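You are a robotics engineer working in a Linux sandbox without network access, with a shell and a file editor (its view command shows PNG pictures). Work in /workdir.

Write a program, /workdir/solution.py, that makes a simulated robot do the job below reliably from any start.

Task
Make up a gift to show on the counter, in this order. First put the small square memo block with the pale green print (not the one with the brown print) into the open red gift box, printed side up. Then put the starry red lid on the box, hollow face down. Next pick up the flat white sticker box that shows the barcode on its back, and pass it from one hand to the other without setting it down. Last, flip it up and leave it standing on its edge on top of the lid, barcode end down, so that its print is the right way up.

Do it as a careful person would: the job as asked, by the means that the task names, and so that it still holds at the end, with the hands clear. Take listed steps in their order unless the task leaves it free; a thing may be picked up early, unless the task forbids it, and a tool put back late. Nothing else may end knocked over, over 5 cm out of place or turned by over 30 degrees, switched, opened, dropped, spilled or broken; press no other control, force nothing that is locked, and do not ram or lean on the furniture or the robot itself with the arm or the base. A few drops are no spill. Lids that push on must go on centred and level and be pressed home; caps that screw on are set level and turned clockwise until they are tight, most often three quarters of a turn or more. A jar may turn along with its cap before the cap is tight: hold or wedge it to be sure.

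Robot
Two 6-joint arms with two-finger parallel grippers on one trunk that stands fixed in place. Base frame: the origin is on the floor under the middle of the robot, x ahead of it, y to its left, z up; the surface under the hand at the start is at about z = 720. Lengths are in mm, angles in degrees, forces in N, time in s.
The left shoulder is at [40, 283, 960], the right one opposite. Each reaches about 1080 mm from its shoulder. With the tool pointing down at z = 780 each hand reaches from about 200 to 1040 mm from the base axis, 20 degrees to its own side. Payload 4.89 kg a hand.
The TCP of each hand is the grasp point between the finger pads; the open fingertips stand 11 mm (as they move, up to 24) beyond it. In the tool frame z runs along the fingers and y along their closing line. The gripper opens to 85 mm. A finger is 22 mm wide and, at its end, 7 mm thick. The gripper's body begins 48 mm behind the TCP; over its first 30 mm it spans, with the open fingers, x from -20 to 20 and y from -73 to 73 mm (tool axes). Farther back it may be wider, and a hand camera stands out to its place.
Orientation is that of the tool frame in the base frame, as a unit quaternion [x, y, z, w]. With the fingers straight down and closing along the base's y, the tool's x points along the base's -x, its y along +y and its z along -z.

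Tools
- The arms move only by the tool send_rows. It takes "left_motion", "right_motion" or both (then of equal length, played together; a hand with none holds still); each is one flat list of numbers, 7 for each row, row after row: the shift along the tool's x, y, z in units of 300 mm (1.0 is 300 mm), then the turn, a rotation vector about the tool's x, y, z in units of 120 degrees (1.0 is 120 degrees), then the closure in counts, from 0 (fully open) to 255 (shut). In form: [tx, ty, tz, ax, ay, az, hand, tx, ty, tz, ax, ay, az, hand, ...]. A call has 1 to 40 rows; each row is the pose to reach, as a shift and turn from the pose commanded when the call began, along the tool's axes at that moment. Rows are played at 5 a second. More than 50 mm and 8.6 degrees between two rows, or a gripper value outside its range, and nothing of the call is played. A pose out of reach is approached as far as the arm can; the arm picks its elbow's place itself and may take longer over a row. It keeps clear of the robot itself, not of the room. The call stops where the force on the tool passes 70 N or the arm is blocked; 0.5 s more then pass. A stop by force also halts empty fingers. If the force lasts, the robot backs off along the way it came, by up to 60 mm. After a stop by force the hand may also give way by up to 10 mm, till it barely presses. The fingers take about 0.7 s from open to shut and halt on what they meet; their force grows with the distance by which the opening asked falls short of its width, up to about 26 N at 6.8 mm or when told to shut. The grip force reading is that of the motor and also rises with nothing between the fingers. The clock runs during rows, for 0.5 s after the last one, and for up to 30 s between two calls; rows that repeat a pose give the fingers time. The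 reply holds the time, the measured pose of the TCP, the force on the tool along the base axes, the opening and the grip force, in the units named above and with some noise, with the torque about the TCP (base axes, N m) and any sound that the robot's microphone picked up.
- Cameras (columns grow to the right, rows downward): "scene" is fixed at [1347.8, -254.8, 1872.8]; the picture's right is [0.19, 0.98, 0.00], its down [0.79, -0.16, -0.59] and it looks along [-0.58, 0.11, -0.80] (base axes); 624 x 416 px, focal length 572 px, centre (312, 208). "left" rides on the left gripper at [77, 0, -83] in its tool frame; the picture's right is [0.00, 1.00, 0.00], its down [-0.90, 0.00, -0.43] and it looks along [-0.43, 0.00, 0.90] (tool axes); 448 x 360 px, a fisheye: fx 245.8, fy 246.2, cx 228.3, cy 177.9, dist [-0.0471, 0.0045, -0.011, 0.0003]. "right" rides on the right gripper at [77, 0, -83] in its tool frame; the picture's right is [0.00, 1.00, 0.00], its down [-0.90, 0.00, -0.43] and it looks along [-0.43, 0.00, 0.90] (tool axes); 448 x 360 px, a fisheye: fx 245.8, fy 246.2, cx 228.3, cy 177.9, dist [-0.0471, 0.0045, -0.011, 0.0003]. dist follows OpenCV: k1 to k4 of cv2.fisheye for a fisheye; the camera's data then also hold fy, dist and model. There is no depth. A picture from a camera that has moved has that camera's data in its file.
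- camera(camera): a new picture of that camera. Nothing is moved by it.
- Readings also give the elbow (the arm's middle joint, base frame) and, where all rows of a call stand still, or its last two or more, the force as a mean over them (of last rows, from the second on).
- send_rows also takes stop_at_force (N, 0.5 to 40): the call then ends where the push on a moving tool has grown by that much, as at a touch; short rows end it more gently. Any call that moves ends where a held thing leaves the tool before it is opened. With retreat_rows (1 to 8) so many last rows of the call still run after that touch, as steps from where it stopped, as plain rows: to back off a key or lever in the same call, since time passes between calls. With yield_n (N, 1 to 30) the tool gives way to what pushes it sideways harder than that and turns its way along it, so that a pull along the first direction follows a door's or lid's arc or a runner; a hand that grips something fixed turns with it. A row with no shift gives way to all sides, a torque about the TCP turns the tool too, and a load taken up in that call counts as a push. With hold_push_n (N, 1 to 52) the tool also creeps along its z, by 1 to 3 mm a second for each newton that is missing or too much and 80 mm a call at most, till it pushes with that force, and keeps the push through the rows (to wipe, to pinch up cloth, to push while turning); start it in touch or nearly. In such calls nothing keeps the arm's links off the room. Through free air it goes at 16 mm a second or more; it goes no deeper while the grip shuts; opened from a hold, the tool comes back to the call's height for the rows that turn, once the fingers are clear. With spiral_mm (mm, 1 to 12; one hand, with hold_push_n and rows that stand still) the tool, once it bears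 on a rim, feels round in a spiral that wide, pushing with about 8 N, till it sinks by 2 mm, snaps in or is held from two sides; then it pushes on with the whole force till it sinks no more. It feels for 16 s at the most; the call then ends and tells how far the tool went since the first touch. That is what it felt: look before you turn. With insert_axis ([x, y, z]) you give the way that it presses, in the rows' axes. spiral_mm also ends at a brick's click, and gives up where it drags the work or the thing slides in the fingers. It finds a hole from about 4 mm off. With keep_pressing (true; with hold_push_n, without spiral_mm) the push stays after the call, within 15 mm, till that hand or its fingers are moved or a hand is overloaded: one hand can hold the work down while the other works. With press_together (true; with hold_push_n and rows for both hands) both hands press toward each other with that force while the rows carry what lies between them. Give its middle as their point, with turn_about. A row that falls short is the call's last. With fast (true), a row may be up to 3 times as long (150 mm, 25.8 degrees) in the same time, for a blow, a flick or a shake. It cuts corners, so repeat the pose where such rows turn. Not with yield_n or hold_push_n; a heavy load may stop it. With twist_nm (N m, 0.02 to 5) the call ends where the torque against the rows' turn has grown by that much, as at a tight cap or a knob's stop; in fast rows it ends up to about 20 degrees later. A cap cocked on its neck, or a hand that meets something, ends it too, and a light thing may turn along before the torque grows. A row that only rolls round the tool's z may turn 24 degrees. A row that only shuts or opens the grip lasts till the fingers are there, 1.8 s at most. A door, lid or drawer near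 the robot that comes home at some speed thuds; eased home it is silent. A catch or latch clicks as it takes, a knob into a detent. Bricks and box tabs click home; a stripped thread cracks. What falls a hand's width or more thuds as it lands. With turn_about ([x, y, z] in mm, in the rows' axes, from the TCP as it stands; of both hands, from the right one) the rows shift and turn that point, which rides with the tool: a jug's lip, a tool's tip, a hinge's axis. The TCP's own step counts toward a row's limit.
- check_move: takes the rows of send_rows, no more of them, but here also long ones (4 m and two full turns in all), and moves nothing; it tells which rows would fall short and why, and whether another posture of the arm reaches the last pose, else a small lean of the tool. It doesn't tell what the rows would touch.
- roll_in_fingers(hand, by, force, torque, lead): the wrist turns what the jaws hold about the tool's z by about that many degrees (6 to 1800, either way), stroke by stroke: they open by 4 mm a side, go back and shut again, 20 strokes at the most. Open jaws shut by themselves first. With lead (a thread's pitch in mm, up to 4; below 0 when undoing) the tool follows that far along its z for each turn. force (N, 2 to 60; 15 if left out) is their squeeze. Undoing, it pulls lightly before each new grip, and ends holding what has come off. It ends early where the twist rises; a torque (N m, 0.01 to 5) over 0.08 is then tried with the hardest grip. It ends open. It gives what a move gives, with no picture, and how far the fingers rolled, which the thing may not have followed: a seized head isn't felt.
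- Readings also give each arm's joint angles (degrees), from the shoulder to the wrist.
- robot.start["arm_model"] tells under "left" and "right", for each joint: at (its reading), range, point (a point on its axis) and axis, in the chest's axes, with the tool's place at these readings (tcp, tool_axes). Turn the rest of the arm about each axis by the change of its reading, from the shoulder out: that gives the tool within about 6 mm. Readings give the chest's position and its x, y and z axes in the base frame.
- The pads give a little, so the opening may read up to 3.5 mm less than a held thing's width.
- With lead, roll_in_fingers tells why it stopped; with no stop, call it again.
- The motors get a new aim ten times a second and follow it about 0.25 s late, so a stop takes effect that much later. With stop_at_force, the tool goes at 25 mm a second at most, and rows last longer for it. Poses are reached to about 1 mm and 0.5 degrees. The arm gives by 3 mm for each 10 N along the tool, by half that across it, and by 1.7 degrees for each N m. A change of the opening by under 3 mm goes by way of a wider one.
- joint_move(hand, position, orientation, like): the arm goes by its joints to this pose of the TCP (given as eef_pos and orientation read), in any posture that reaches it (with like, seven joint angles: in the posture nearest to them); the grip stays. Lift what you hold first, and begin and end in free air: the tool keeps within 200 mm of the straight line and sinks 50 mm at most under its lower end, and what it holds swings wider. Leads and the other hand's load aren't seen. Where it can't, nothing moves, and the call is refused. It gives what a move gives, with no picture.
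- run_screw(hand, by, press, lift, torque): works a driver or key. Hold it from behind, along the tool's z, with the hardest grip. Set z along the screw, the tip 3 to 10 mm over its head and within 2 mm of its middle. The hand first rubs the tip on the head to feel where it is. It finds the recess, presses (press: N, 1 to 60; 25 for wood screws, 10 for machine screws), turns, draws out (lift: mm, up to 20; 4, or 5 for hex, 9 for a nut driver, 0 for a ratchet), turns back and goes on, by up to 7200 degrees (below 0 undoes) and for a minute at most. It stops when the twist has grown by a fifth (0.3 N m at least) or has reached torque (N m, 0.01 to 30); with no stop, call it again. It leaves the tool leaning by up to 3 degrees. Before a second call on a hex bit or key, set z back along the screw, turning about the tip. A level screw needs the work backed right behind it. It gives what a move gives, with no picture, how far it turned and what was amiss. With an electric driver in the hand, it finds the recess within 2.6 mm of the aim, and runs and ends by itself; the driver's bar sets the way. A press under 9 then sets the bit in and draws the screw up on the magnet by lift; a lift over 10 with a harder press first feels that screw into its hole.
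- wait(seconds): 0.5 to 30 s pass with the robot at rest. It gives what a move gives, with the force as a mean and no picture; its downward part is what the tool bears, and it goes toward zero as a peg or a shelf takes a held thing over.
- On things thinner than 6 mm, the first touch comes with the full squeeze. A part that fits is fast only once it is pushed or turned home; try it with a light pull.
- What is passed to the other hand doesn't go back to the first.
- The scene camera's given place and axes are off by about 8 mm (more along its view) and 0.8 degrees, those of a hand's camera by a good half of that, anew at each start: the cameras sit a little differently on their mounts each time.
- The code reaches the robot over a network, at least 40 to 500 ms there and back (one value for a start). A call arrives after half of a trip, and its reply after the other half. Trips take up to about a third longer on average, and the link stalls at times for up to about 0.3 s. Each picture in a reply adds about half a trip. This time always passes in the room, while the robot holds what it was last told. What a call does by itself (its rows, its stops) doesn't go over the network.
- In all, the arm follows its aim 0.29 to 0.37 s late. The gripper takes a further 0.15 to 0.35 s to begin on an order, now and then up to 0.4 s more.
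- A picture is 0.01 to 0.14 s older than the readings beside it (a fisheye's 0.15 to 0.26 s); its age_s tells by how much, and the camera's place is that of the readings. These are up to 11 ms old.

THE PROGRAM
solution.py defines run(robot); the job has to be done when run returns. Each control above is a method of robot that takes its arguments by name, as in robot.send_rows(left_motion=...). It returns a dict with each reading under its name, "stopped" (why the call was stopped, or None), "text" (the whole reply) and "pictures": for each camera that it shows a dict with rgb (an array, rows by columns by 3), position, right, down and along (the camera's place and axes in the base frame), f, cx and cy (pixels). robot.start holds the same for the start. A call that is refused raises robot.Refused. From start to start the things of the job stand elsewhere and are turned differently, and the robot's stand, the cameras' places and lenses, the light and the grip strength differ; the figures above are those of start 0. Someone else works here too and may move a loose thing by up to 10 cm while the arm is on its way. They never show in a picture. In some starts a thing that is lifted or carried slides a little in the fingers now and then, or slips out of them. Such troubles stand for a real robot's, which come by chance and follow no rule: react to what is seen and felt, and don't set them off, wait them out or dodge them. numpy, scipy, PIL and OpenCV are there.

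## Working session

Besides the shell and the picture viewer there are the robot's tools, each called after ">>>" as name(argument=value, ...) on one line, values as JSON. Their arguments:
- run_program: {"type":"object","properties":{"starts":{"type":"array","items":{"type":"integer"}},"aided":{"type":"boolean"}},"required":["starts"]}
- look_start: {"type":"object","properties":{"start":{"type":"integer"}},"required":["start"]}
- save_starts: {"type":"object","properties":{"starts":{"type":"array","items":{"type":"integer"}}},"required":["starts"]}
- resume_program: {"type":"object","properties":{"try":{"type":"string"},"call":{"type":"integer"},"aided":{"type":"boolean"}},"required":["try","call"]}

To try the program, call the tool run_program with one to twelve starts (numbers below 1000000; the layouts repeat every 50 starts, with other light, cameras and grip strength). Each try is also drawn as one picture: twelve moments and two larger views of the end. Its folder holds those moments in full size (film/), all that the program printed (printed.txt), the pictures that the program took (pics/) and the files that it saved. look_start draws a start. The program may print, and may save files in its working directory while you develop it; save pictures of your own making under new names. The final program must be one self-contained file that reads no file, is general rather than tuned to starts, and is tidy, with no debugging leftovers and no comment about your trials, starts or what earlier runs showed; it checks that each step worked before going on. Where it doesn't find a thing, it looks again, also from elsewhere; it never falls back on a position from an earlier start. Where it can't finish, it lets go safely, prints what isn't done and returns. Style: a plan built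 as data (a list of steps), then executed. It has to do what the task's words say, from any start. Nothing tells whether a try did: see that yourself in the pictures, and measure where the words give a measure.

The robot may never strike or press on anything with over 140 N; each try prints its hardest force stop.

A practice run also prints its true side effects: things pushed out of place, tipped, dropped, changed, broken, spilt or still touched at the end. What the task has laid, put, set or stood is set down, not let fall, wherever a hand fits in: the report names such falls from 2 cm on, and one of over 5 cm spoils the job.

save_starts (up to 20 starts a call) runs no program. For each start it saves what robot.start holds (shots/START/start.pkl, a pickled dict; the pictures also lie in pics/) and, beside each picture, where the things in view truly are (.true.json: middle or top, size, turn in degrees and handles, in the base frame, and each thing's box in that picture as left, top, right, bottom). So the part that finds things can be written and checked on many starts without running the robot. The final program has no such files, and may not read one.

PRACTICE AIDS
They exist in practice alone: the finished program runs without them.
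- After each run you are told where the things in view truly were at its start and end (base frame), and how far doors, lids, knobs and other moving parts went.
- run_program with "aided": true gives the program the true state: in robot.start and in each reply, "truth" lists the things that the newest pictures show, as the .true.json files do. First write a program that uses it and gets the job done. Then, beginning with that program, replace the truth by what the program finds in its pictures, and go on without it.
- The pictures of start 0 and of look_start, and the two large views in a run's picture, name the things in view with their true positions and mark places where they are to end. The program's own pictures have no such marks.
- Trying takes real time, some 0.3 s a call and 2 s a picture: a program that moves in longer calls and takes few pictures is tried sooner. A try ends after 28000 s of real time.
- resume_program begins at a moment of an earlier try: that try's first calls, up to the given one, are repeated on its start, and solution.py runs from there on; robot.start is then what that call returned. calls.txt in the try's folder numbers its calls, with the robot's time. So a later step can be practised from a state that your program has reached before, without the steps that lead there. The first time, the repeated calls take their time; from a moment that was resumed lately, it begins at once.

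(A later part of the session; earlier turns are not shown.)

```bash
cd /workdir && cat src/p1_geometry.py src/p4_arms.py
```

```text
"""Makes up a gift on the counter with two arms.

The memo block goes into the gift box, the lid onto the box, and the sticker box is
passed from hand to hand and stood on the lid. The lid and the sticker box are wider
than a jaw: the lid is carried between both hands, and the sticker box is slid over the
counter's edge to be pinched there. Lengths are in mm, angles in degrees, forces in N.
"""
from dataclasses import dataclass, replace
from itertools import islice, product
from typing import Callable

import cv2
import numpy as np
from scipy import ndimage
from scipy.spatial.transform import Rotation

COUNTER = 720.0
MEMO, BOX, LID, GIFT, STICKER = "memo block", "gift box", "lid", "closed box", "sticker box"
RED = (BOX, LID, GIFT)
# A thing's frame lies in its middle, z through its upper face. The sticker box's z goes
# through its back and its x toward the barcode end.
SIZE = {
    MEMO: np.array([70.0, 70.0, 22.0]),
    BOX: np.array([150.0, 110.0, 60.0]),
    LID: np.array([158.0, 118.0, 20.0]),
    GIFT: np.array([158.0, 118.0, 62.0]),
    STICKER: np.array([148.0, 125.0, 18.0]),
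}
WALL = 2.0


class Trouble(Exception):
    """Something did not go as planned; the step may be tried again."""


class Slip(Trouble):
    """The robot felt something leave a hand."""


# ------------------------------------------------------------------------------ poses

X, Y, Z = np.eye(3)
DOWN = np.diag([-1.0, 1.0, -1.0])


def unit(v):
    return v / np.maximum(np.linalg.norm(v, axis=-1, keepdims=True), 1e-9)


def dot(a, b):
    return np.sum(a * b, axis=-1)


def turn(axis, degrees):
    return Rotation.from_rotvec(np.multiply.outer(np.radians(degrees), axis)).as_matrix()


UPRIGHT, OVERTURNED = np.eye(3), turn(X, 180)
ON_EDGE = [turn(axis, degrees) for degrees in (90, -90) for axis in (X, Y)]
RESTS = [UPRIGHT, OVERTURNED, *ON_EDGE]


def pose(position=(0, 0, 0), axes=np.eye(3)):
    position, axes = np.asarray(position, float), np.asarray(axes, float)
    T = np.zeros(np.broadcast_shapes(position.shape[:-1], axes.shape[:-2]) + (4, 4))
    T[..., :3, :3], T[..., :3, 3], T[..., 3, 3] = axes, position, 1.0
    return T


def tool_pose(position, x, z):
    return pose(position, np.stack([x, np.cross(z, x), z], axis=-1))


def lying(name, x, y, yaw, on=COUNTER):
    return pose([x, y, on + SIZE[name][2] / 2], turn(Z, yaw))


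def lies_on_counter(name, T):
    return abs(T[2, 2]) > 0.999 and place(T)[2] < COUNTER + SIZE[name][2] / 2 + 5


def place(T):
    return T[..., :3, 3]


def heading(T):
    return np.degrees(np.arctan2(T[..., 1, 0], T[..., 0, 0]))


def inverse(T):
    return np.linalg.inv(T)


def shifted(T, by):
    return pose(place(T) + by, T[..., :3, :3])


def backed(T, distance):
    return shifted(T, -distance * T[..., :3, 2])


def nudged(T, step):
    """T shifted (mm) and turned (degrees) along its own axes."""
    return T @ pose(step[:3], Rotation.from_rotvec(step[3:], degrees=True).as_matrix())


def carried(T, points):
    return points @ np.swapaxes(T[..., :3, :3], -1, -2) + T[..., None, :3, 3]


def apart(A, B):
    """Distance and angle between two poses."""
    angle = Rotation.from_matrix(A[:3, :3].T @ B[:3, :3]).magnitude()
    return np.linalg.norm(place(A) - place(B)), np.degrees(angle)


def between(A, B, shares):
    vector = Rotation.from_matrix(A[:3, :3].T @ B[:3, :3]).as_rotvec()
    axes = A[:3, :3] @ Rotation.from_rotvec(np.multiply.outer(shares, vector)).as_matrix()
    return pose(place(A) + np.multiply.outer(shares, place(B) - place(A)), axes)


def wrapped(degrees, period=360.0):
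    return (degrees + period / 2) % period - period / 2


# ------------------------------------------------------------------------------- arms

HANDS = ("left", "right")
OTHER = {"left": "right", "right": "left"}
MIRROR = {"left": np.array([1.0, 1.0, 1.0]), "right": np.array([1.0, -1.0, 1.0])}
SHOULDER = np.array([60.0, 420.0, 960.0])
UPPER_ARM, FOREARM, WRIST_SIDE, WRIST_LINK, HAND_LENGTH = 425.0, 392.0, 134.0, 100.0, 242.1
JOINT_LOW = np.array([-160.0, -80.0, 14.0, -55.0, 16.0, -172.0])
JOINT_HIGH = np.array([160.0, 106.0, 156.0, 271.0, 162.0, 172.0])
JAW = 85.0
CAMERA = np.array([77.0, 0.0, -83.0])


def arm_plane(swing):
    """The level directions along the left arm's plane and out of it."""
    c, s = np.cos(swing), np.sin(swing)
    return np.stack([c, -s, 0 * c], axis=-1), np.stack([s, c, 0 * c], axis=-1)


def joints(hand, T):
    """Joint angles for tool poses; out of reach the elbow comes out below zero."""
    m = MIRROR[hand]
    x, z = T[..., :3, 0] * m, T[..., :3, 2] * m
    wrist = place(T) * m - HAND_LENGTH * z - SHOULDER
    radius = np.maximum(np.hypot(wrist[..., 0], wrist[..., 1]), WRIST_SIDE)
    swing = -np.arctan2(wrist[..., 1], wrist[..., 0]) - np.arcsin(WRIST_SIDE / radius)
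    ahead, out = arm_plane(swing)
    link = unit(np.cross(z, out))
    end = wrist - WRIST_LINK * link
    u, h = dot(end, ahead), end[..., 2]
    cosine = (u * u + h * h - UPPER_ARM**2 - FOREARM**2) / (2 * UPPER_ARM * FOREARM)
    elbow = np.arccos(np.clip(cosine, -1, 1))
    lift = np.arctan2(u, h) - np.arctan2(FOREARM * np.sin(elbow), UPPER_ARM + FOREARM * np.cos(elbow))
    pitch = lift + elbow + np.pi / 2 - np.arctan2(dot(link, ahead), link[..., 2])
    pitch = (pitch + 1.3) % (2 * np.pi) - 1.3
    tilt = np.arccos(np.clip(-dot(z, out), -1, 1))
    roll = np.arctan2(dot(x, np.cross(z, link)), -dot(x, link))
    elbow = elbow - np.maximum(cosine - 1, 0)
    return np.degrees(np.stack([swing, lift, elbow, pitch, tilt, roll], axis=-1))


def joint_room(q):
    return np.minimum(q - JOINT_LOW, JOINT_HIGH - q).min(axis=-1)


def arm_frames(hand, q):
    """The tool's pose and balls (x, y, z, radius) that cover the arm with some to spare."""
    swing, lift, bend, pitch, tilt, roll = np.moveaxis(np.radians(q), -1, 0)
    ahead, out = arm_plane(swing)

    def from_vertical(angle):
        return np.sin(angle)[..., None] * ahead + np.cos(angle)[..., None] * Z

    elbow = SHOULDER + UPPER_ARM * from_vertical(lift)
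    end = elbow + FOREARM * from_vertical(lift + bend)
    link = from_vertical(lift + bend + np.pi / 2 - pitch)
    inner = end - WRIST_SIDE * out
    wrist = inner + WRIST_LINK * link
    z = -np.cos(tilt)[..., None] * out + np.sin(tilt)[..., None] * np.cross(out, link)
    x = -np.cos(roll)[..., None] * link + np.sin(roll)[..., None] * np.cross(z, link)
    limbs = [
        (SHOULDER - 138 * out, elbow - 138 * out, 6, 68),
        (elbow - 175 * out, elbow, 3, 74),
        (elbow, end, 8, 53),
        (end + 20 * out, inner, 4, 53),
        (inner - 22 * link, wrist, 4, 53),
        (wrist - 22 * z, wrist + 70 * z, 3, 53),
    ]
    m = MIRROR[hand]
    centres = np.stack([a + (b - a) * s for a, b, n, _ in limbs for s in np.linspace(0, 1, n)], axis=-2) * m
    radii = np.concatenate([np.full(n, float(r)) for _, _, n, r in limbs])
    return tool_pose((wrist + HAND_LENGTH * z) * m, x * m, z * m), with_radii(centres, radii)


def with_radii(centres, radii):
    return np.concatenate([centres, np.broadcast_to(radii, centres.shape[:-1])[..., None]], axis=-1)


def moved_balls(T, balls):
    return with_radii(carried(T, balls[..., :3]), balls[..., 3])


def fingertip(opening):
    """How far the fingertips stand beyond the TCP."""
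    return np.sqrt(57.15**2 - (opening / 2 - 5.9) ** 2) - 32.85


def gripper_balls(opening):
    h, t = np.asarray(opening) / 2, fingertip(opening)
    finger = [
        (7, h + 3.7, t - 4, 4), (7, h + 3.7, t - 13, 4), (6, h + 7, t - 24, 7), (6, h + 8, t - 37, 8),
        (3, h + 20, t - 52, 12), (13, h - 3, t - 47, 7), (3, h / 2 + 38, -72, 14), (5, 20, -72, 18),
    ]
    balls = [(sx * x, sy * y, z, r) for x, y, z, r in finger for sx in (-1, 1) for sy in (-1, 1)]
    balls += [(0, 0, -105, 40), (0, 0, -140, 42), (-45, 0, -115, 20), (50, 0, -110, 12), (74, 0, -92, 20)]
    return np.moveaxis(np.array([[value + 0 * h for value in ball] for ball in balls]), (0, 1), (-2, -1))


def thing_balls(name):
    """Balls that fill a flat thing."""
    a, b, r = SIZE[name] / 2
    xs, ys = (np.linspace(0.7 * r - s, s - 0.7 * r, int(s // 12) + 1) for s in (a, b))
    return np.array([(x, y, 0, r) for x in xs for y in ys])


GRIPPER, LONG_LINKS = slice(0, 37), slice(37, 54)


def body_balls(hand, q, opening):
    T, arm = arm_frames(hand, q)
    return np.concatenate([moved_balls(T, gripper_balls(opening)), arm], axis=-2)


def room_between(a, b, wary=0.0):
    """The least gap between two sets of balls, in units of the gap to keep, which `wary` widens."""
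    p, q = a[..., :3], b[..., :3]
    squares = dot(p, p)[..., :, None] + dot(q, q)[..., None, :] - 2 * p @ np.swapaxes(q, -1, -2)
    radii = a[..., :, None, 3] + b[..., None, :, 3]
    return ((np.sqrt(np.abs(squares)) - radii) / (4 + radii / 4 + wary)).min(axis=(-1, -2))


def distance_to_block(points, T, size):
    beyond = np.abs((points - place(T)) @ T[:3, :3]) - np.asarray(size) / 2
    return np.linalg.norm(np.maximum(beyond, 0), axis=-1) + np.minimum(beyond.max(axis=-1), 0)


def distance_to_thing(points, name, T):
    outside = distance_to_block(points, T, SIZE[name])
    if name != BOX:
        return outside
    hollow = distance_to_block(points, shifted(T, Z * (WALL + 100)), SIZE[BOX] + [-2 * WALL, -2 * WALL, 200])
    return np.maximum(outside, -hollow)


# ------------------------------------------------------------------------------ motion

CAMERAS = (*HANDS, "scene")
MOST_ROWS = 40
FINE = np.linspace(0, 1, 600)


def paced(paths, mm, degrees):
    """Rows along finely sampled paths, at most `mm` and `degrees` apart, easing in and out."""
    strides = []
    for path in paths.values():
        turns = Rotation.from_matrix(np.swapaxes(path[:-1, :3, :3], 1, 2) @ path[1:, :3, :3]).magnitude()
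        strides += [np.linalg.norm(np.diff(place(path), axis=0), axis=1) / mm, np.degrees(turns) / degrees]
    progress = np.concatenate([[0], np.cumsum(np.max(strides, axis=0) + 1e-9)])
    rows = np.arange(1, int(progress[-1]) + 4)
    reached = np.cumsum(np.minimum(np.minimum(rows, rows[::-1]), 3))
    picks = np.searchsorted(progress, progress[-1] * reached / reached[-1]).clip(0, len(progress) - 1)
    return {hand: path[picks] for hand, path in paths.items()}


class Arms:
    """The robot's arms and cameras, driven in the base frame."""

    def __init__(self, robot):
        self.robot, self.reading = robot, robot.start
        self.asked = dict.fromkeys(HANDS, JAW)
        self.mounts = {camera: np.zeros(6) for camera in CAMERAS}

    def tool(self, hand):
        axes = Rotation.from_quat(self.reading[f"{hand}_orientation"]).as_matrix()
        return pose(self.reading[f"{hand}_eef_pos"], axes)

    def opening(self, hand):
        return float(np.clip(self.reading[f"{hand}_gripper_width"], 0, JAW))

    def force(self, hand):
        return np.array(self.reading.get(f"{hand}_mean force", self.reading[f"{hand}_contact_force"]))

    def wrench(self, about):
        """The force on both tools together, and its moment (N mm) about a point."""
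        self.reading = self.robot.wait(seconds=0.6)
        moments = [1000 * np.array(self.reading[f"{hand}_moment"])
                   + np.cross(place(self.tool(hand)) - about, self.force(hand)) for hand in HANDS]
        return np.concatenate([sum(self.force(hand) for hand in HANDS), sum(moments)])

    def balls(self, hand):
        return body_balls(hand, joints(hand, self.tool(hand)), self.opening(hand))

    def rows(self, hand, base, path):
        steps = inverse(base) @ path
        turns = Rotation.from_matrix(steps[:, :3, :3]).as_rotvec(degrees=True)
        for before, vector in zip(turns, turns[1:]):
            if before @ vector < -90**2:
                vector -= 360 * unit(vector)
        closure = np.full(len(path), round(3 * (JAW - self.asked[hand])))
        return {f"{hand}_motion": np.column_stack([place(steps) / 300, turns / 120, closure]).ravel().tolist()}

    def can_follow(self, hand, path):
        """Whether the robot itself expects to keep clear of its body all along the path."""
        picks = np.linspace(0, len(path) - 1, min(len(path), MOST_ROWS)).round().astype(int)
        try:
            return "would meet" not in self.robot.check_move(**self.rows(hand, self.tool(hand), path[picks]))["text"]
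        except self.robot.Refused:
            return False

    def play(self, paths, **options):
        """Plays rows of tool poses. Tells whether they ended at the touch that was asked for."""
        bases = {hand: self.tool(hand) for hand in paths}
        for first in range(0, len(next(iter(paths.values()))), MOST_ROWS):
            motions = {}
            for hand, path in paths.items():
                part = path[first:first + MOST_ROWS]
                motions.update(self.rows(hand, bases[hand], part))
                bases[hand] = part[-1]
            self.reading = self.robot.send_rows(**motions, **options)
            reason = self.reading["stopped"]
            if reason and "stop_at_force" in options and "as was asked" in reason:
                return True
            if reason:
                raise (Slip if "left the tool" in reason else Trouble)(reason)
        return False

    def move(self, goals, mm=40.0, degrees=7.5, **options):
        """Moves in straight lines, `mm` a row at most."""
        paths = {hand: between(self.tool(hand), goal, FINE) for hand, goal in goals.items()}
        return self.play(paced(paths, mm, degrees), **options)

    def follow(self, hand, route, strides, **options):
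        """Moves along the poses of a route, at each of them by its stride a row."""
        shares = np.linspace(0, 1, 20)
        path = np.concatenate([between(A, B, shares) for A, B in zip(route, route[1:])])
        mm = np.repeat(strides[1:], len(shares))[1:]
        return self.play(paced({hand: path}, mm, np.minimum(mm / 4, 7.5)), **options)

    def move_off(self, goals, mm):
        """Moves empty hands off something that they touch."""
        try:
            self.move(goals, mm)
        except Slip:
            self.move(goals, mm)

    def stay(self, hands, rows, **options):
        self.play({hand: np.repeat(self.tool(hand)[None], rows, axis=0) for hand in hands}, **options)

    def grip(self, hand, opening):
        self.asked[hand] = opening
        self.stay([hand], 1)

    def look(self, cameras, cover=()):
        """New pictures; `cover` is what else but the arms may be in the way."""
        self.reading = self.robot.wait(seconds=0.5)
        cover = np.concatenate([self.balls(hand) for hand in HANDS] + list(cover))
        return [View(camera, self.robot.camera(camera=camera)["pictures"][camera], self.mounts, cover)
                for camera in cameras]
```

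```bash
cd /workdir && cat src/p5_work.py src/p6_moves.py
```

```text
# ---------------------------------------------------------------------------- planning

NEVER = 100.0
SHUN = 3.0
ARM_WOBBLE = 6.0
EDGE_DOUBT = 4.0
OWN_ARM_GAP = np.array([0.0, 0.0, 0.0, 18.0])
TRUNK = [(pose([10, 0, 770]), [320, 1080, 70]), (pose([0, 0, 370]), [160, 160, 740]), (pose([-110, 0, 1100]), [70, 70, 600])]
# How far a route may first draw the tool back and lift it, and likewise at its end.
STAGES = [(0, 0), (0, 80), (0, 180), (0, 300), (90, 0), (90, 170)]
PARKED = {hand: pose(MIRROR[hand] * [420, 470, 1080], DOWN) for hand in HANDS}
# Where the left hand looks from (x, y, z, turn, lean); the right hand mirrors it.
SURVEY = [
    (560, 230, 1130, 0, 15), (780, 480, 1140, 0, 10), (800, 160, 1100, 0, 10),
    (740, 170, 1100, 80, 0), (720, 330, 1120, -70, 10), (790, 200, 1070, -150, 0),
]


def strain_of(room):
    """Zero where there is room enough (one or more), rising steeply to NEVER where there is none."""
    return (1 / np.clip(room, 1 / 11, 1) - 1) ** 2 + np.clip(1 - 11 * room, 0, 40)


def folding(balls):
    """How near a gripper is to its own arm."""
    return strain_of(room_between(balls[..., GRIPPER, :] + OWN_ARM_GAP, balls[..., LONG_LINKS, :]))


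class Scene:
    """Where everything is, and how tight a place or a posture would be.

    `shunned` holds the tool poses at which a hand has met trouble during the present step.
    """

    def __init__(self, things, edge, clutter):
        self.things, self.edge, self.clutter = things, edge, clutter
        self.shunned = {hand: [] for hand in HANDS}

    def crowding(self, balls, without=(), wary=0.0):
        """How near the balls are to the room; `wary` widens the gap that they should keep."""
        centres, radii = balls[..., :3], balls[..., 3]
        blocks = (nudged(self.edge, [500 - EDGE_DOUBT, 0, -500, 0, 0, 0]), [1000, 3000, 1000]), *TRUNK
        distances = [distance_to_block(centres, *block) for block in blocks]
        distances += [distance_to_thing(centres, name, T) - ARM_WOBBLE * (radii > 30)
                      for name, T in self.things.items() if name not in without]
        room = ((np.min(distances, axis=0) - radii) / (1 + radii / 2 + wary)).min(axis=-1)
        gap = (self.clutter.distance(centres) - radii).min(axis=-1) - wary / 2
        return strain_of(room) + 3 * np.maximum(1 - gap / 24, 0) ** 2

    def misgiving(self, hand, T):
        """How near tool poses are to the arm's limits, and to where it has met trouble."""
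        return strain_of(joint_room(joints(hand, T)) / 12) + sum(
            SHUN * np.exp(-np.sum(((T - spot) / [0.4, 0.4, 0.4, 70]) ** 2, axis=(-1, -2))) for spot in self.shunned[hand])

    def strain(self, hand, T, opening, without=(), beside=None, wary=0.0):
        """How near tool poses bring the arm to its limits, itself, the room and the balls `beside` it."""
        strain = self.misgiving(hand, T)
        able = strain < NEVER
        balls = body_balls(hand, joints(hand, T[able]), np.broadcast_to(opening, able.shape)[able])
        strain[able] += folding(balls) + self.crowding(balls, without, wary)
        if beside is not None:
            strain[able] += strain_of(room_between(balls, beside, wary))
        return strain

    def snugness(self, name, T):
        """The crowding of a thing itself, a little above these poses."""
        return self.crowding(moved_balls(shifted(T, 8 * Z), thing_balls(name)), [name])


def path_by_joints(hand, A, B, shares):
    start, end = joints(hand, A), joints(hand, B)
    return arm_frames(hand, start + np.multiply.outer(shares, end - start))[0]


def routes(hand, start, goal):
    """Routes that keep within the joints' ranges: the effort that each takes, and its poses."""
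    def stages(T):
        return [shifted(backed(T, back), up * Z) for back, up in STAGES]

    found, shares = [], np.linspace(0, 1, 80)
    for first, last, via, by_joints in product(stages(start), stages(goal), (0, 1), (0, 1)):
        ways = [first, *[PARKED[hand]] * via, last]
        legs = [path_by_joints(hand, A, B, shares) if by_joints else between(A, B, shares) for A, B in zip(ways, ways[1:])]
        route = np.concatenate([between(start, first, shares), *legs, between(last, goal, shares)])
        q = joints(hand, route)
        swings = np.abs(np.diff(q, axis=0)).max(axis=1)
        if swings.max() < 10 and joint_room(q).min() > min(joint_room(q[[0, -1]]).min(), 3) - 1:
            found.append((swings.sum() / 400, by_joints, route))
    return found


def search(views, name, beds, others, strict=True):
    """The thing's pose on one of the beds, or None."""
    def taken(T):
        return any(other != name and {name, other} <= {*RED} and apart(T, at)[0] < 50 for other, at in others.items())

    guesses = sorted((guess for bed in beds for guess in rough_places(views, name, bed)), key=lambda pair: -pair[0])
    fits = [fit_thing(views, name, T, freedom(T)) for _, T in guesses[:5 + len(beds) // 2] if not taken(T)]
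    fits = sorted((fit for fit in fits if fit.sure or not strict), key=lambda fit: -fit.support)
    return next((T for T in (as_printed(views, name, fit.pose) for fit in fits) if T is not None), None)


def make_out(views, overview):
    """Finds the things, calibrates the cameras on them and returns the scene."""
    for strict, names in ((False, (LID, BOX, STICKER)), (True, (LID, BOX, STICKER, MEMO))):
        things = {}
        for name in names:
            T = search(views, name, [OPEN_COUNTER], things, strict)
            if T is not None:
                things[name] = T
            elif strict:
                raise Trouble(f"the {name} is not found")
        if things:
            calibrate(views, things, HANDS, (3, 2) if strict else (9, 5, 3, 2))
    calibrate(views + overview, things, ["scene"], (16, 9, 5, 3, 2))
    edge = counter_edge(views)
    return Scene(things, edge, Clutter(views + overview, things, edge))


# ------------------------------------------------------------------------------- holds

FINGER_WIDTH, FINGER_THICKNESS = 22.0, 7.0
RISE = 75.0
LID_GAP = 8.0
MEMO_SPAN, MEMO_RELEASE = 74.0, 79.0
PINCH_OPENING, PINCH_APPROACH = 44.0, 65.0
WALL_OPENING = 28.0
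OVER_EDGE = 21.0


@dataclass
class Holds:
    """Ways to hold a thing: for each hand in it, tool poses in the thing's frame and openings.

    `faults` is what speaks against each way, wherever the thing is.
    """

    name: str
    grips: dict
    openings: dict
    faults: np.ndarray

    @classmethod
    def of(cls, name, ways, faults=0.0):
        """From a list of {hand: (grip, opening)}."""
        grips, openings = ({hand: np.array([way[hand][i] for way in ways]) for hand in ways[0]} for i in (0, 1))
        return cls(name, grips, openings, np.zeros(len(ways)) + faults)

    def __getitem__(self, which):
        grips, openings = ({hand: part[hand][which] for hand in part} for part in (self.grips, self.openings))
        return Holds(self.name, grips, openings, self.faults[which])

    def way(self, index):
        return {hand: (self.grips[hand][index], self.openings[hand][index]) for hand in self.grips}

    def strain(self, scene, poses):
        """The strain of each hold (rows) with the thing at each of the poses (columns)."""
        tools = {hand: poses @ grips[:, None] for hand, grips in self.grips.items()}
        strain = sum(scene.strain(hand, T, self.openings[hand][:, None], [self.name]) for hand, T in tools.items())
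        if len(tools) == 2:
            rows, columns = np.nonzero(strain < NEVER)
            both = [body_balls(hand, joints(hand, T[rows, columns]), self.openings[hand][rows])
                    for hand, T in tools.items()]
            strain[rows, columns] += strain_of(room_between(*both))
        return strain + self.faults[:, None]

    def lifting_strain(self, scene, poses):
        return np.maximum(self.strain(scene, poses), self.strain(scene, shifted(poses, RISE * Z)))

    def twist(self, starts, ends):
        """For each hold, start and end: NEVER if two hands could not keep their hold on the way."""
        twist = np.zeros((len(self.faults), len(starts), len(ends)))
        for hand, grips in self.grips.items() if len(self.grips) == 2 else ():
            first, last = (joints(hand, poses @ grips[:, None]) for poses in (starts, ends))
            twist += NEVER * (np.abs(first[:, :, None] - last[:, None]).max(axis=-1) > 150)
        return twist

    def backed(self, hand, distance):
        return replace(self, grips={**self.grips, hand: backed(self.grips[hand], distance)})


def tip_corners(axes, opening):
    """The fingertips' outer corners, from the TCP."""
    return np.array([(x * FINGER_WIDTH / 2, y * (opening / 2 + FINGER_THICKNESS), fingertip(opening))
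                     for x, y in product((-1, 1), repeat=2)]) @ axes.T


def memo_holds(hand):
    """Grips on two sides of the memo block, the tool leaning about the line of closing."""
    ways, faults = [], []
    for side, lean in product(range(0, 360, 90), range(-180, 180, 12)):
        axes = turn(Z, side) @ turn(Y, lean) @ DOWN
        inward = np.sign(axes[2, 2])
        depth = SIZE[MEMO][2] / 2 - 4 - (inward * tip_corners(axes, SIZE[MEMO][0])[:, 2]).max()
        ways.append({hand: (pose(-8 * axes[:, 2] * [1, 1, 0] + inward * depth * Z, axes), MEMO_SPAN)})
        faults.append((wrapped(lean, 180) / 100) ** 2)
    return Holds.of(MEMO, ways, faults)


def top_holds(name, T, hand):
    """Both fingertips set on the middle of the upper face of a thing at T."""
    opening, ways = min(60.0, SIZE[name][1] - 30), []
    face = pose(axes=UPRIGHT if T[2, 2] > 0 else OVERTURNED)
    for side, lean in product(range(0, 360, 15), (0, -15, 15, -30, 30)):
        axes = turn(Z, side) @ turn(Y, lean) @ DOWN
        tips = tip_corners(axes, opening)
        touch = tips[tips[:, 2] < tips[:, 2].min() + 0.5].mean(axis=0)
        ways.append({hand: (face @ pose(Z * SIZE[name][2] / 2 - touch, axes), opening)})
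    return Holds.of(name, ways)


def wall_holds(hand):
    """Pinches on the open box's walls, from above."""
    ways = []
    for side, flip, lean in product(range(0, 360, 90), (90, -90), (0, -20, 20)):
        out = turn(Z, side) @ X
        position = out * (np.abs(out) @ SIZE[BOX] - WALL) / 2 + Z * (SIZE[BOX][2] / 2 + 4)
        ways.append({hand: (pose(position, turn(Z, side + flip) @ turn(Y, lean) @ DOWN), WALL_OPENING)})
    return Holds.of(BOX, ways)


def lid_grip(side, lean, tilt, roll, opening):
    """Fingertips just off the middle of a wall, the tool leaning outward and tilting along it."""
    axes = turn(X, tilt) @ turn(Y, lean) @ turn(Z, roll) @ DOWN
    tips = tip_corners(axes, opening)
    touch = tips[tips[:, 0] < tips[:, 0].min() + 0.5].mean(axis=0)
    wall = np.abs(turn(Z, side) @ X) @ SIZE[LID] / 2
    height = max(3 - SIZE[LID][2] / 2 - tips[:, 2].min(), -touch[2])
    return pose(axes=turn(Z, side)) @ pose([wall + LID_GAP - touch[0], -touch[1], height], axes), opening


def lid_holds():
    """One hand bears on a wall with open fingers, the other opposite it with open or shut ones."""
    broad = [(lean, 0, 0, JAW) for lean in (26, 18, 34)]
    narrow = [(14, tilt, roll, 0.0) for tilt in (-15, 15, -30, 30, -45, 45) for roll in (-90, 90)]
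    ways, faults = [], []
    for left, right in (*product(broad, broad), *product(broad, narrow), *product(narrow, broad)):
        for side in range(0, 360, 90):
            ways.append({"left": lid_grip(side, *left), "right": lid_grip(side + 180, *right)})
            faults.append(0.4 * (left in narrow or right in narrow) + 0.02 * (left != right))
    return Holds.of(LID, ways, faults)


def sticker_holds(hand):
    """Pinches round the sticker box's rim, the tool lying in its plane."""
    ways = []
    for side, along, slant, flip in product(range(0, 360, 90), (0, -21, 21, -42, 42), range(-45, 46, 15), (-1, 1)):
        out = turn(Z, side) @ X
        z = turn(Z, slant) @ -out
        position = out * (np.abs(out) @ SIZE[STICKER] / 2 - (15 if side % 180 == 0 else 9)) + along * np.cross(Z, out)
        ways.append({hand: (tool_pose(position, flip * np.cross(Z, z), z), PINCH_OPENING)})
    return Holds.of(STICKER, ways)


# ------------------------------------------------------------------------------ places


def free_spots(scene, name, rests=(UPRIGHT,)):
    """Poses spread over the open counter where the thing could be set down."""
    count = 120 + 40 * len(rests)
    shares = np.outer(np.arange(1, 6 * count), [0.8191725, 0.6710436, 0.5497005]) % 1
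    rests = np.resize(rests, (len(shares), 3, 3))
    positions = shares * [260, 700, 0] + [SIZE[name][0] * 0.6 + 15, -420, 0] + np.outer(
        np.abs(rests[:, 2]) @ SIZE[name] / 2, Z)
    spots = scene.edge @ pose(positions, turn(Z, 360 * shares[:, 2]) @ rests)
    padded = moved_balls(shifted(spots, 25 * Z), thing_balls(name) + [0, 0, 0, 8])
    return spots[scene.crowding(padded, [name]) < 0.3][:count]


def spots_at_edge(scene):
    """Poses of the sticker box in which it stands out over the counter's edge."""
    return np.array([scene.edge @ pose([OVER_EDGE, aside, SIZE[STICKER][2] / 2], turn(Z, yaw) @ rest)
                     for aside, yaw, rest in product(range(-400, 401, 50), range(0, 360, 30), RESTS[:2])])


def places_in_box(scene):
    """Poses of the memo block on the box's floor."""
    floor = WALL + SIZE[MEMO][2] / 2 - SIZE[BOX][2] / 2
    return np.array([scene.things[BOX] @ pose([0, aside, floor], turn(Z, side + skew))
                     for aside, skew, side in product((0, -7, 7), (0, -10, 10), range(0, 360, 90))])


LID_ON_BOX = pose([0, 0, (SIZE[BOX][2] - SIZE[LID][2]) / 2 + WALL])


def seats_on(box):
    return box @ LID_ON_BOX @ pose(axes=turn(Z, np.array([0, 180])))


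def stands_on_lid(scene):
    """Poses of the sticker box on its barcode end on the lid, and how far across the lid each is."""
    yaws = np.arange(0, 360, 15)
    poses = scene.things[GIFT] @ pose([0, 0, (SIZE[GIFT][2] + SIZE[STICKER][0]) / 2], turn(Z, yaws) @ turn(Y, 90))
    return poses, 1.5 * np.cos(np.radians(yaws)) ** 8


def well_inside(scene, name, poses):
    return carried(inverse(scene.edge), place(poses))[:, 0] > SIZE[name][0] / 2


def ring(radii):
    return np.array([turn(Z, angle) @ X * radius for radius, angle in product(radii, range(0, 360, 30))])


def slid(scene, name, offsets):
    """The thing's poses after sliding by these offsets, and how tight the way there is."""
    T = scene.things[name]
    sweep = shifted(T, np.multiply.outer(np.linspace(0.1, 1, 10), offsets))
    return sweep[-1], np.maximum(scene.snugness(name, sweep).max(axis=0) - scene.snugness(name, T), 0)


# -------------------------------------------------------------- choosing the next move

AGAIN = 3.0
TOO_TIGHT = 40.0


@dataclass
class Move:
    """Take a thing with one of the holds and bring it to the target."""

    strain: float
    kind: str
    holds: Holds
    index: int
    target: np.ndarray


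def best_moves(table, kind, holds, targets, count=1):
    cells = zip(*np.unravel_index(np.argsort(table, axis=None, kind="stable")[:count], table.shape))
    return [Move(table[row, column], kind, holds, row, targets[column]) for row, column in cells]


def slides(scene, name, targets, faults):
    """For each hand, the best way to draw the thing over the counter to one of the targets."""
    start, moves = scene.things[name], []
    order = np.argsort(faults)[:8]
    targets, faults = targets[order], faults[order]
    for hand in HANDS:
        holds = top_holds(name, start, hand)
        tools = start @ holds.grips[hand]
        askew = (tools[:, :3, 1] @ unit(place(targets) - place(start)).T) ** 2 + (1 + tools[:, 2:3, 2])
        table = holds.lifting_strain(scene, start[None]) + holds.lifting_strain(scene, targets) + 2 * askew + faults
        moves += best_moves(table, "slide", holds, targets)
    return moves


def slides_off(scene, name):
    """Ways to draw a thing that leans or lies on another onto the open counter."""
    T, offsets = scene.things[name], ring((80, 120, 160))
    if abs(T[2, 2]) < 0.25:
        return []
    flat = shifted(lying(name, *place(T)[:2], heading(T)), offsets)
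    uphill = -np.sign(T[2, 2]) * unit(offsets) @ T[:3, 2]
    faults = scene.snugness(name, flat) + NEVER * ~well_inside(scene, name, flat) + 4 * (1 + uphill)
    return slides(scene, name, shifted(T, offsets), faults + np.linalg.norm(offsets, axis=1) / 150 + AGAIN)


def ways_to(scene, holds, goals, faults=0.0):
    """Moves toward the goals: straight there, to a spot to change hold at, or a slide first."""
    name, start = holds.name, scene.things[holds.name]
    firsts = holds.lifting_strain(scene, start[None])
    ends = holds.lifting_strain(scene, goals) + faults
    moves = best_moves(firsts + ends + holds.twist(start[None], goals)[:, 0], "put", holds, goals, 12)
    if moves[0].strain < AGAIN / 2:
        return moves
    takers, finishers = (np.argsort(strains.min(axis=1), kind="stable")[:24] for strains in (firsts, ends))

    def onward(some, poses):
        """The least strain of taking the thing from each of the poses to a goal."""
        lifts = holds[some].lifting_strain(scene, poses)
        return (lifts[:, :, None] + ends[some, None] + holds[some].twist(poses, goals)).min(axis=(0, 2))

    spots = free_spots(scene, name, RESTS if name == MEMO and start[2, 2] < 0.9 else [UPRIGHT])
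    rest = np.minimum(onward(finishers, spots), ends.min() + AGAIN * (5 - spots[:, 2, 2]))
    detour = sum(np.linalg.norm(place(spots) - place(T), axis=-1) for T in (start, goals[0])) / 500
    table = firsts[takers] + holds[takers].lifting_strain(scene, spots) + holds[takers].twist(start[None], spots)[:, 0]
    moves += best_moves(table + rest + detour + AGAIN, "shift", holds[takers], spots, 12)
    if not lies_on_counter(name, start):
        return moves + [replace(move, strain=move.strain + 4 * AGAIN) for move in slides_off(scene, name)]

    offsets = ring((40, 80, 130))
    targets, tight = slid(scene, name, offsets)
    rest = np.minimum(onward(finishers, targets),
                      holds.lifting_strain(scene, targets).min(axis=0) + ends.min() + AGAIN + 1)
    faults = rest + tight + NEVER * ~well_inside(scene, name, targets) + np.linalg.norm(offsets, axis=1) / 300
    return moves + slides(scene, name, targets, faults + AGAIN + 2 * AGAIN * (start[2, 2] < 0))


def box_nudges(scene, holds):
    """For each hand, the best small shift of the box to where the lid's holds have more room."""
    box, moves = scene.things[BOX], []
    targets = np.array([lying(BOX, *(place(box) + turn(Z, angle) @ X * 38)[:2], heading(box) + twist)
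                        for angle, twist in product(range(0, 360, 45), (-20, 0, 20))])
    lid = scene.things[LID][None]
    takes = holds.lifting_strain(scene, lid)
    faults = []
    for target in targets:
        after = Scene({**scene.things, BOX: target}, scene.edge, scene.clutter)
        balls = moved_balls(shifted(target, -15 * Z), thing_balls(LID))
        firsts = np.minimum(takes + holds.twist(lid, seats_on(target))[:, 0], takes.min() + AGAIN + 1)
        faults.append((firsts + holds.lifting_strain(after, seats_on(target))).min() + scene.crowding(balls, [BOX]))
    faults = faults + NEVER * ~well_inside(scene, BOX, targets) + AGAIN / 2
    for hand in HANDS:
        walls = wall_holds(hand)
        table = walls.lifting_strain(scene, box[None]) + walls.lifting_strain(scene, targets) + faults
        moves += best_moves(table, "nudge", walls, targets)
    return moves


def easiest(moves, what):
    move = min(moves, key=lambda move: move.strain, default=None)
    if move is None or move.strain > TOO_TIGHT:
        raise Trouble(f"no way to {what}")
    return move
```

```bash
cd /workdir && cat src/p7_worker.py
```

```text
# -------------------------------------------------------------------------- the worker

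HOVER = 110.0
WARY = 28.0
TIGHTEST_ROUTE = 40.0
LAST_STRETCH = 9
DRAG_FOLLOW = 0.95
# A thing's width between the fingers, and the opening asked for; the sticker box dents easily.
GRIP = {MEMO: (70.0, 58.0), STICKER: (18.0, 14.4)}


class Worker:
    """Keeps track of the things and brings the hands to them.

    `loads` gives, for each hand that holds something, its name and its pose in the tool's frame.
    `lost` names the things that have to be sought before the work goes on.
    """

    def __init__(self, robot):
        self.arms = Arms(robot)
        self.scene = None
        self.loads = {}
        self.lost = set()
        self.surveys = 0
        self.box_nudged = False
        self.lid_home = False
        self.receiver = None

    # What the hands hold.

    def holder(self, name):
        return next((hand for hand, (held, _) in self.loads.items() if held == name), None)

    def load_pose(self, hand):
        return self.arms.tool(hand) @ self.loads[hand][1]

    def tool_for(self, hand, T):
        """The tool's pose that has the hand's load at T."""
        return T @ inverse(self.loads[hand][1])

    def load_balls(self, hand, tools):
        name, seat = self.loads[hand]
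        return moved_balls(tools @ seat, thing_balls(name))

    def obstacle(self, hand):
        """The balls of an arm and of what it holds."""
        loads = [self.load_balls(hand, self.arms.tool(hand))] if hand in self.loads else []
        return np.concatenate([self.arms.balls(hand), *loads])

    def take(self, hand, name, T):
        self.loads[hand] = name, inverse(self.arms.tool(hand)) @ T
        self.scene.things.pop(name, None)

    def leave(self, hand):
        name = self.loads[hand][0]
        self.scene.things[name] = self.load_pose(hand)
        del self.loads[hand]

    def hold_on(self, name):
        """The present hold on a thing."""
        return Holds.of(name, [{hand: (inverse(seat), self.arms.opening(hand))
                                for hand, (held, seat) in self.loads.items() if held == name}])

    def across(self, lid):
        """The lid's axis that runs from the right hand to the left."""
        span = (place(self.arms.tool("left")) - place(self.arms.tool("right"))) @ lid[:3, :3]
        return lid[:3, :3] @ np.round(unit(span * [1, 1, 0]))

    def squeezing(self):
        """Whether the lid is still between the hands."""
        left, right = (self.load_pose(hand) for hand in HANDS)
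        push = (self.arms.force("left") - self.arms.force("right")) / 2
        return abs((place(left) - place(right)) @ self.across(left)) < 4 and push @ self.across(left) > 4

    def gripping(self, hand, name):
        if name == LID:
            return self.squeezing()
        width, asked = GRIP[name]
        return asked + 1.2 < self.arms.opening(hand) < width + 3.5

    def check_grip(self, hand):
        name = self.loads[hand][0]
        if not self.gripping(hand, name):
            raise Trouble(f"the {name} is not in the {hand} hand")

    def grasp(self, hand, name, T):
        self.arms.grip(hand, GRIP[name][1])
        self.arms.stay([hand], 2)
        if not self.gripping(hand, name):
            raise Trouble(f"the {hand} hand missed the {name}")
        self.take(hand, name, T)

    # Moving.

    def tightness(self, hand, route, opening):
        """The strain on each part of the arm and its load (columns) at each pose of a route (rows)."""
        balls = body_balls(hand, joints(hand, route), np.full(len(route), opening))
        own = [self.scene.misgiving(hand, route), folding(balls)]
        if hand in self.loads:
            load = self.load_balls(hand, route)
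            own.append(strain_of(room_between(load, balls[:, LONG_LINKS])))
            balls = np.concatenate([balls, load], axis=1)
        parts, beside = balls[:, :, None], self.obstacle(OTHER[hand])
        return np.column_stack([*own, self.scene.crowding(parts, wary=WARY) + strain_of(room_between(parts, beside, WARY))])

    def freest_routes(self, hand, goal, opening):
        """Yields routes to the goal, the best first, each with its tightness and its worst part.

        What is tight at either end anyway is not held against the stretch next to that end.
        """
        def effort(swing, by_joints, route):
            if hand not in self.loads:
                return swing
            middles = carried(inverse(self.scene.edge), place(route @ self.loads[hand][1]))
            return swing + by_joints + 2 * (middles[:, 0].min() < 5) + middles[:, 2].max() / 100

        waiting = [(effort(*option), option[-1], None) for option in routes(hand, self.arms.tool(hand), goal)]
        while waiting:
            cost, route, rating = waiting.pop(np.argmin([option[0] for option in waiting]))
            if rating:
                yield route, *rating
                continue
            route = np.concatenate([route[:1], paced({hand: route}, 18, 4)[hand]])
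            strain = self.tightness(hand, route, opening)
            near = np.arange(len(route))[:, None] <= LAST_STRETCH
            excess = np.maximum(strain - np.maximum(strain[0] * near, strain[-1] * near[::-1]), 0).max(axis=1)
            if excess.max() < TIGHTEST_ROUTE:
                waiting.append((cost + 2 * excess.max() + 3 * excess.mean(), route, (strain.max(axis=1), excess.max())))

    def travel(self, hand, goal, opening=None):
        """Takes the hand to the goal by the freest of several routes, slowly where it is tight."""
        arms, options = self.arms, self.freest_routes(hand, goal, max(self.arms.opening(hand), opening or 0))
        choice = next((option for option in islice(options, 8) if arms.can_follow(hand, option[0])), None)
        if choice is None:
            self.scene.shunned[hand].append(goal)
            raise Trouble(f"no free way for the {hand} hand")
        route, tightness, worst = choice
        LOG("route", hand, worst, len(route), tightness.max())
        strides = np.clip(42 / (1 + 1.5 * np.sqrt(ndimage.maximum_filter1d(tightness, 5))), 6, 25 if hand in self.loads else 42)
        guard = {"stop_at_force": 8} if worst > TIGHTEST_ROUTE / 5 else {}
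        if opening is not None:
            arms.asked[hand] = opening
        # Rows count from where a call begins, so a tight end gets a call of its own.
        apart_end = len(route) > 2 * LAST_STRETCH and tightness[-LAST_STRETCH:].max() > 0.1
        for part in (slice(1 - LAST_STRETCH), slice(-LAST_STRETCH, None)) if apart_end else (slice(None),):
            if arms.follow(hand, route[part], strides[part], **guard):
                raise Trouble(f"the {hand} arm met something on its way")
        distance, angle = apart(arms.tool(hand), goal)
        if distance > 12 or angle > 3:
            raise Trouble(f"the {hand} hand fell short")
        if hand in self.loads:
            self.check_grip(hand)

    def is_parked(self, hand):
        return max(apart(self.arms.tool(hand), PARKED[hand])) < 15

    def park(self, *hands):
        for hand in hands:
            if not self.is_parked(hand):
                self.travel(hand, PARKED[hand], JAW)

    def feel_way(self, goals):
        """A slow straight move that should meet nothing; at a touch it goes back."""
        starts = {hand: self.arms.tool(hand) for hand in goals}
        if self.arms.move(goals, 5.0, 2.0, stop_at_force=5):
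            self.arms.move_off(starts, 15)
            raise Trouble("a hand met something on its way")

    def touch_down(self, hand, goal, early):
        """Goes down until the hand or its load bears, at most `early` above the goal."""
        arms, start = self.arms, self.arms.tool(hand)
        touched = (arms.move({hand: shifted(goal, 7 * Z)}, 5.0, 2.0, stop_at_force=4)
                   or arms.move({hand: shifted(goal, -9 * Z)}, 1.5, 1.0, stop_at_force=3))
        if not touched or place(arms.tool(hand))[2] > place(goal)[2] + early:
            arms.move({hand: start}, 15)
            raise Trouble(f"the {hand} hand found no footing where it was expected")

    def withdraw(self, hand, distance=70.0):
        """Draws an empty hand out of where it is, along its fingers or upward."""
        arms, start = self.arms, self.arms.tool(hand)
        ways = [unit(a * Z - b * start[:3, 2]) * distance for a, b in ((0, 1), (1, 1), (1, 0))]
        paths = np.array([shifted(start, np.outer(np.linspace(0.1, 1, 10), way)) for way in ways])
        strains = self.scene.strain(hand, paths, arms.opening(hand), beside=self.obstacle(OTHER[hand]))
        arms.move_off({hand: paths[strains.sum(axis=1).argmin(), -1]}, 12)

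    # Looking.

    def look(self, cameras):
        return self.arms.look(cameras, [self.load_balls(hand, self.arms.tool(hand)) for hand in self.loads])

    def survey_views(self):
        """Pictures from high over the counter, from other places at each call."""
        arms, views = self.arms, []
        offset = turn(Z, 130 * self.surveys) @ [35, 0, 20] * min(self.surveys, 1)
        self.surveys += 1
        arms.asked = dict.fromkeys(HANDS, JAW)
        arms.move({hand: pose([*place(arms.tool(hand))[:2], 1100], arms.tool(hand)[:3, :3]) for hand in HANDS})
        stations = [{hand: pose(m * np.add(position, offset), turn(Z, m[1] * yaw) @ turn(Y, -lean) @ DOWN)
                     for hand, m in MIRROR.items()} for *position, yaw, lean in SURVEY]
        for goals in [*stations, PARKED]:
            paths = {hand: path_by_joints(hand, arms.tool(hand), goals[hand], FINE) for hand in HANDS}
            arms.play(paced(paths, 42, 7.5))
            views += self.look(["scene"] if goals is PARKED else HANDS)
        return views[:-1], views[-1:]

    def go_look(self, hand, T, distance=290.0):
        """Brings the hand's camera to where it faces the broad side of a thing at T."""
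        axes = np.array([turn(Z, yaw) @ turn(Y, -lean) @ DOWN
                         for yaw, lean in product(range(0, 360, 20), (-30, -10, 10, 30, 45))])
        sight = axes @ unit(np.array([-0.2, 0, 1]))
        tools = pose(place(T) - distance * sight - axes @ CAMERA, axes)
        beside = self.obstacle(OTHER[hand])
        rays = place(T) - np.linspace(0.2, 1, 12)[:, None] * distance * sight[:, None]
        hidden = room_between(with_radii(rays, 25.0), self.arms.balls(OTHER[hand])) < 0
        swing = np.abs(joints(hand, tools) - joints(hand, self.arms.tool(hand))).max(axis=-1)
        faults = 4 * (1 - np.abs(sight @ T[:3, 2])) + 3 * hidden + swing / 150
        self.travel(hand, tools[np.argmin(self.scene.strain(hand, tools, JAW, beside=beside, wary=WARY) + faults)], JAW)

    def locate(self, name, views, anywhere=False):
        """Updates the thing's pose from these pictures; tells whether they show it."""
        things = self.scene.things
        others = {other: T for other, T in things.items() if other != name and other not in self.lost}
        if anywhere:
            T = search(views, name, beds_after_fall(name, others), others)
        elif name not in self.lost and (fit := fit_thing(views, name, things[name], freedom(things[name]))).sure:
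            T = fit.pose
        else:
            T = search(views, name, [bed_under(name, things[name])], others)
        if T is None:
            return False
        things[name] = T
        self.lost.discard(name)
        return True

    def notice_moves(self, views):
        for name, T in list(self.scene.things.items()):
            if judge(views, name, T).refuted:
                self.locate(name, views)

    def miss(self, name):
        self.lost.add(name)
        raise Trouble(f"the {name} is not where it was")

    def glance(self, name, hands):
        """Looks at a thing again; tells whether it is still about where it was."""
        before, views = self.scene.things[name], self.look([*hands, "scene"])
        seen = self.locate(name, views[:-1])
        self.notice_moves(views)
        if not seen and not self.locate(name, views):
            self.miss(name)
        distance, angle = apart(before, self.scene.things[name])
        return distance < 8 and angle < 5

    def confirm(self, name, hands):
        """Makes sure from close by that a thing has stayed in its place."""
        if judge(self.look(hands), name, self.scene.things[name]).refuted:
            self.miss(name)

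    def find_lost(self):
        """Seeks what is lost, first near where it was, then all over the counter."""
        free = [hand for hand in HANDS if hand not in self.loads]
        for name in list(self.lost):
            views = []
            self.park(*free)
            for hand in free:
                self.go_look(hand, self.scene.things[name], 380)
                views += self.look([hand])
                self.park(hand)
            views += self.look(["scene"])
            self.notice_moves(views)
            if self.locate(name, views):
                continue
            if not self.loads:
                views += self.survey_views()[0]
            if not self.locate(name, views, anywhere=True):
                raise Trouble(f"the {name} is not found")

    def follow_sticker(self, hand):
        """Measures, with the free hand's camera, how the sticker box has slid between the fingers."""
        pinch = pose(place(inverse(self.loads[hand][1])))
        views = self.arms.look([OTHER[hand], "scene"])
        guesses = self.load_pose(hand) @ pinch @ pose(axes=turn(Z, np.arange(-24, 25, 12))) @ inverse(pinch)
        fit = max((fit_thing(views, STICKER, T, FLAT * 0.4, (12, 6, 3, 2)) for T in guesses),
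                  key=lambda fit: fit.support)
        LOG("follow", err(fit.pose, self.load_pose(hand)), fit)
        if not fit.sure and not judge(views[:1], STICKER, fit.pose).sure:
            raise Trouble("the sticker box is not seen in the hand")
        self.take(hand, STICKER, fit.pose)

    # Handling that several steps share.

    def slide(self, move):
        """Draws a thing over the counter with the fingertips pressed on its top."""
        arms, name, things = self.arms, move.holds.name, self.scene.things
        (hand, (grip, opening)), = move.holds.way(move.index).items()
        self.park(OTHER[hand])
        self.travel(hand, backed(things[name] @ grip, HOVER), opening)
        if not self.glance(name, [hand]):
            return
        arms.move({hand: shifted(things[name] @ grip, 25 * Z)}, 20)
        self.touch_down(hand, things[name] @ grip, 8)
        self.confirm(name, [hand])
        way = (place(move.target) - place(things[name])) * [1, 1, 0]
        arms.move({hand: shifted(arms.tool(hand), way / DRAG_FOLLOW)}, 5, hold_push_n=5)
        things[name] = shifted(things[name], way)
        arms.move_off({hand: shifted(arms.tool(hand), 20 * Z)}, 8)
        arms.move({hand: backed(arms.tool(hand), HOVER - 20)}, 25)
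        self.glance(name, [hand])

    def best_place(self, hand, places, faults, opening):
        name, seat = self.loads[hand]
        holds = Holds.of(name, [{hand: (inverse(seat), opening)}])
        table = holds.lifting_strain(self.scene, places) + self.scene.snugness(name, places) + faults
        return best_moves(table, "put", holds, places)[0]

    def let_go(self, hand, opening):
        self.check_grip(hand)
        self.leave(hand)
        self.arms.grip(hand, opening)
        self.withdraw(hand, 95)

    def put_down(self, hand, target):
        """Carries the load to a place on the counter and leaves it there."""
        self.travel(hand, self.tool_for(hand, shifted(target, 50 * Z)))
        self.touch_down(hand, self.tool_for(hand, target), 20)
        name = self.loads[hand][0]
        self.let_go(hand, JAW if name == MEMO else PINCH_OPENING)
        self.scene.things[name] = target

    def put_aside(self, hand):
        """Sets the load down on the open counter."""
        name = self.loads[hand][0]
        spots, opening = (free_spots(self.scene, name, RESTS), JAW) if name == MEMO else (
            spots_at_edge(self.scene), PINCH_OPENING)
        faults = np.linalg.norm(place(spots) - place(self.load_pose(hand)), axis=-1) / 500 + 1 - spots[:, 2, 2]
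        self.put_down(hand, easiest([self.best_place(hand, spots, faults, opening)], f"set the {name} down").target)

    def drop_load(self, hand):
        """Notes that the load has left the hand."""
        name, T = self.loads[hand][0], self.load_pose(hand)
        del self.loads[hand]
        if self.holder(name) is None:
            self.scene.things[name] = lying(name, *place(T)[:2], heading(T))
            self.lost.add(name)

    def recover(self):
        """After trouble: notes what has slipped away, and gets empty hands into the open."""
        arms = self.arms
        for hand in [hand for hand, (name, _) in self.loads.items() if not self.gripping(hand, name)]:
            self.drop_load(hand)
        for hand in HANDS:
            if not self.is_parked(hand):
                self.scene.shunned[hand].append(arms.tool(hand))
            if hand not in self.loads and place(arms.tool(hand))[2] < 1000:
                arms.grip(hand, min(JAW, arms.opening(hand) + 20))
                self.withdraw(hand)
```

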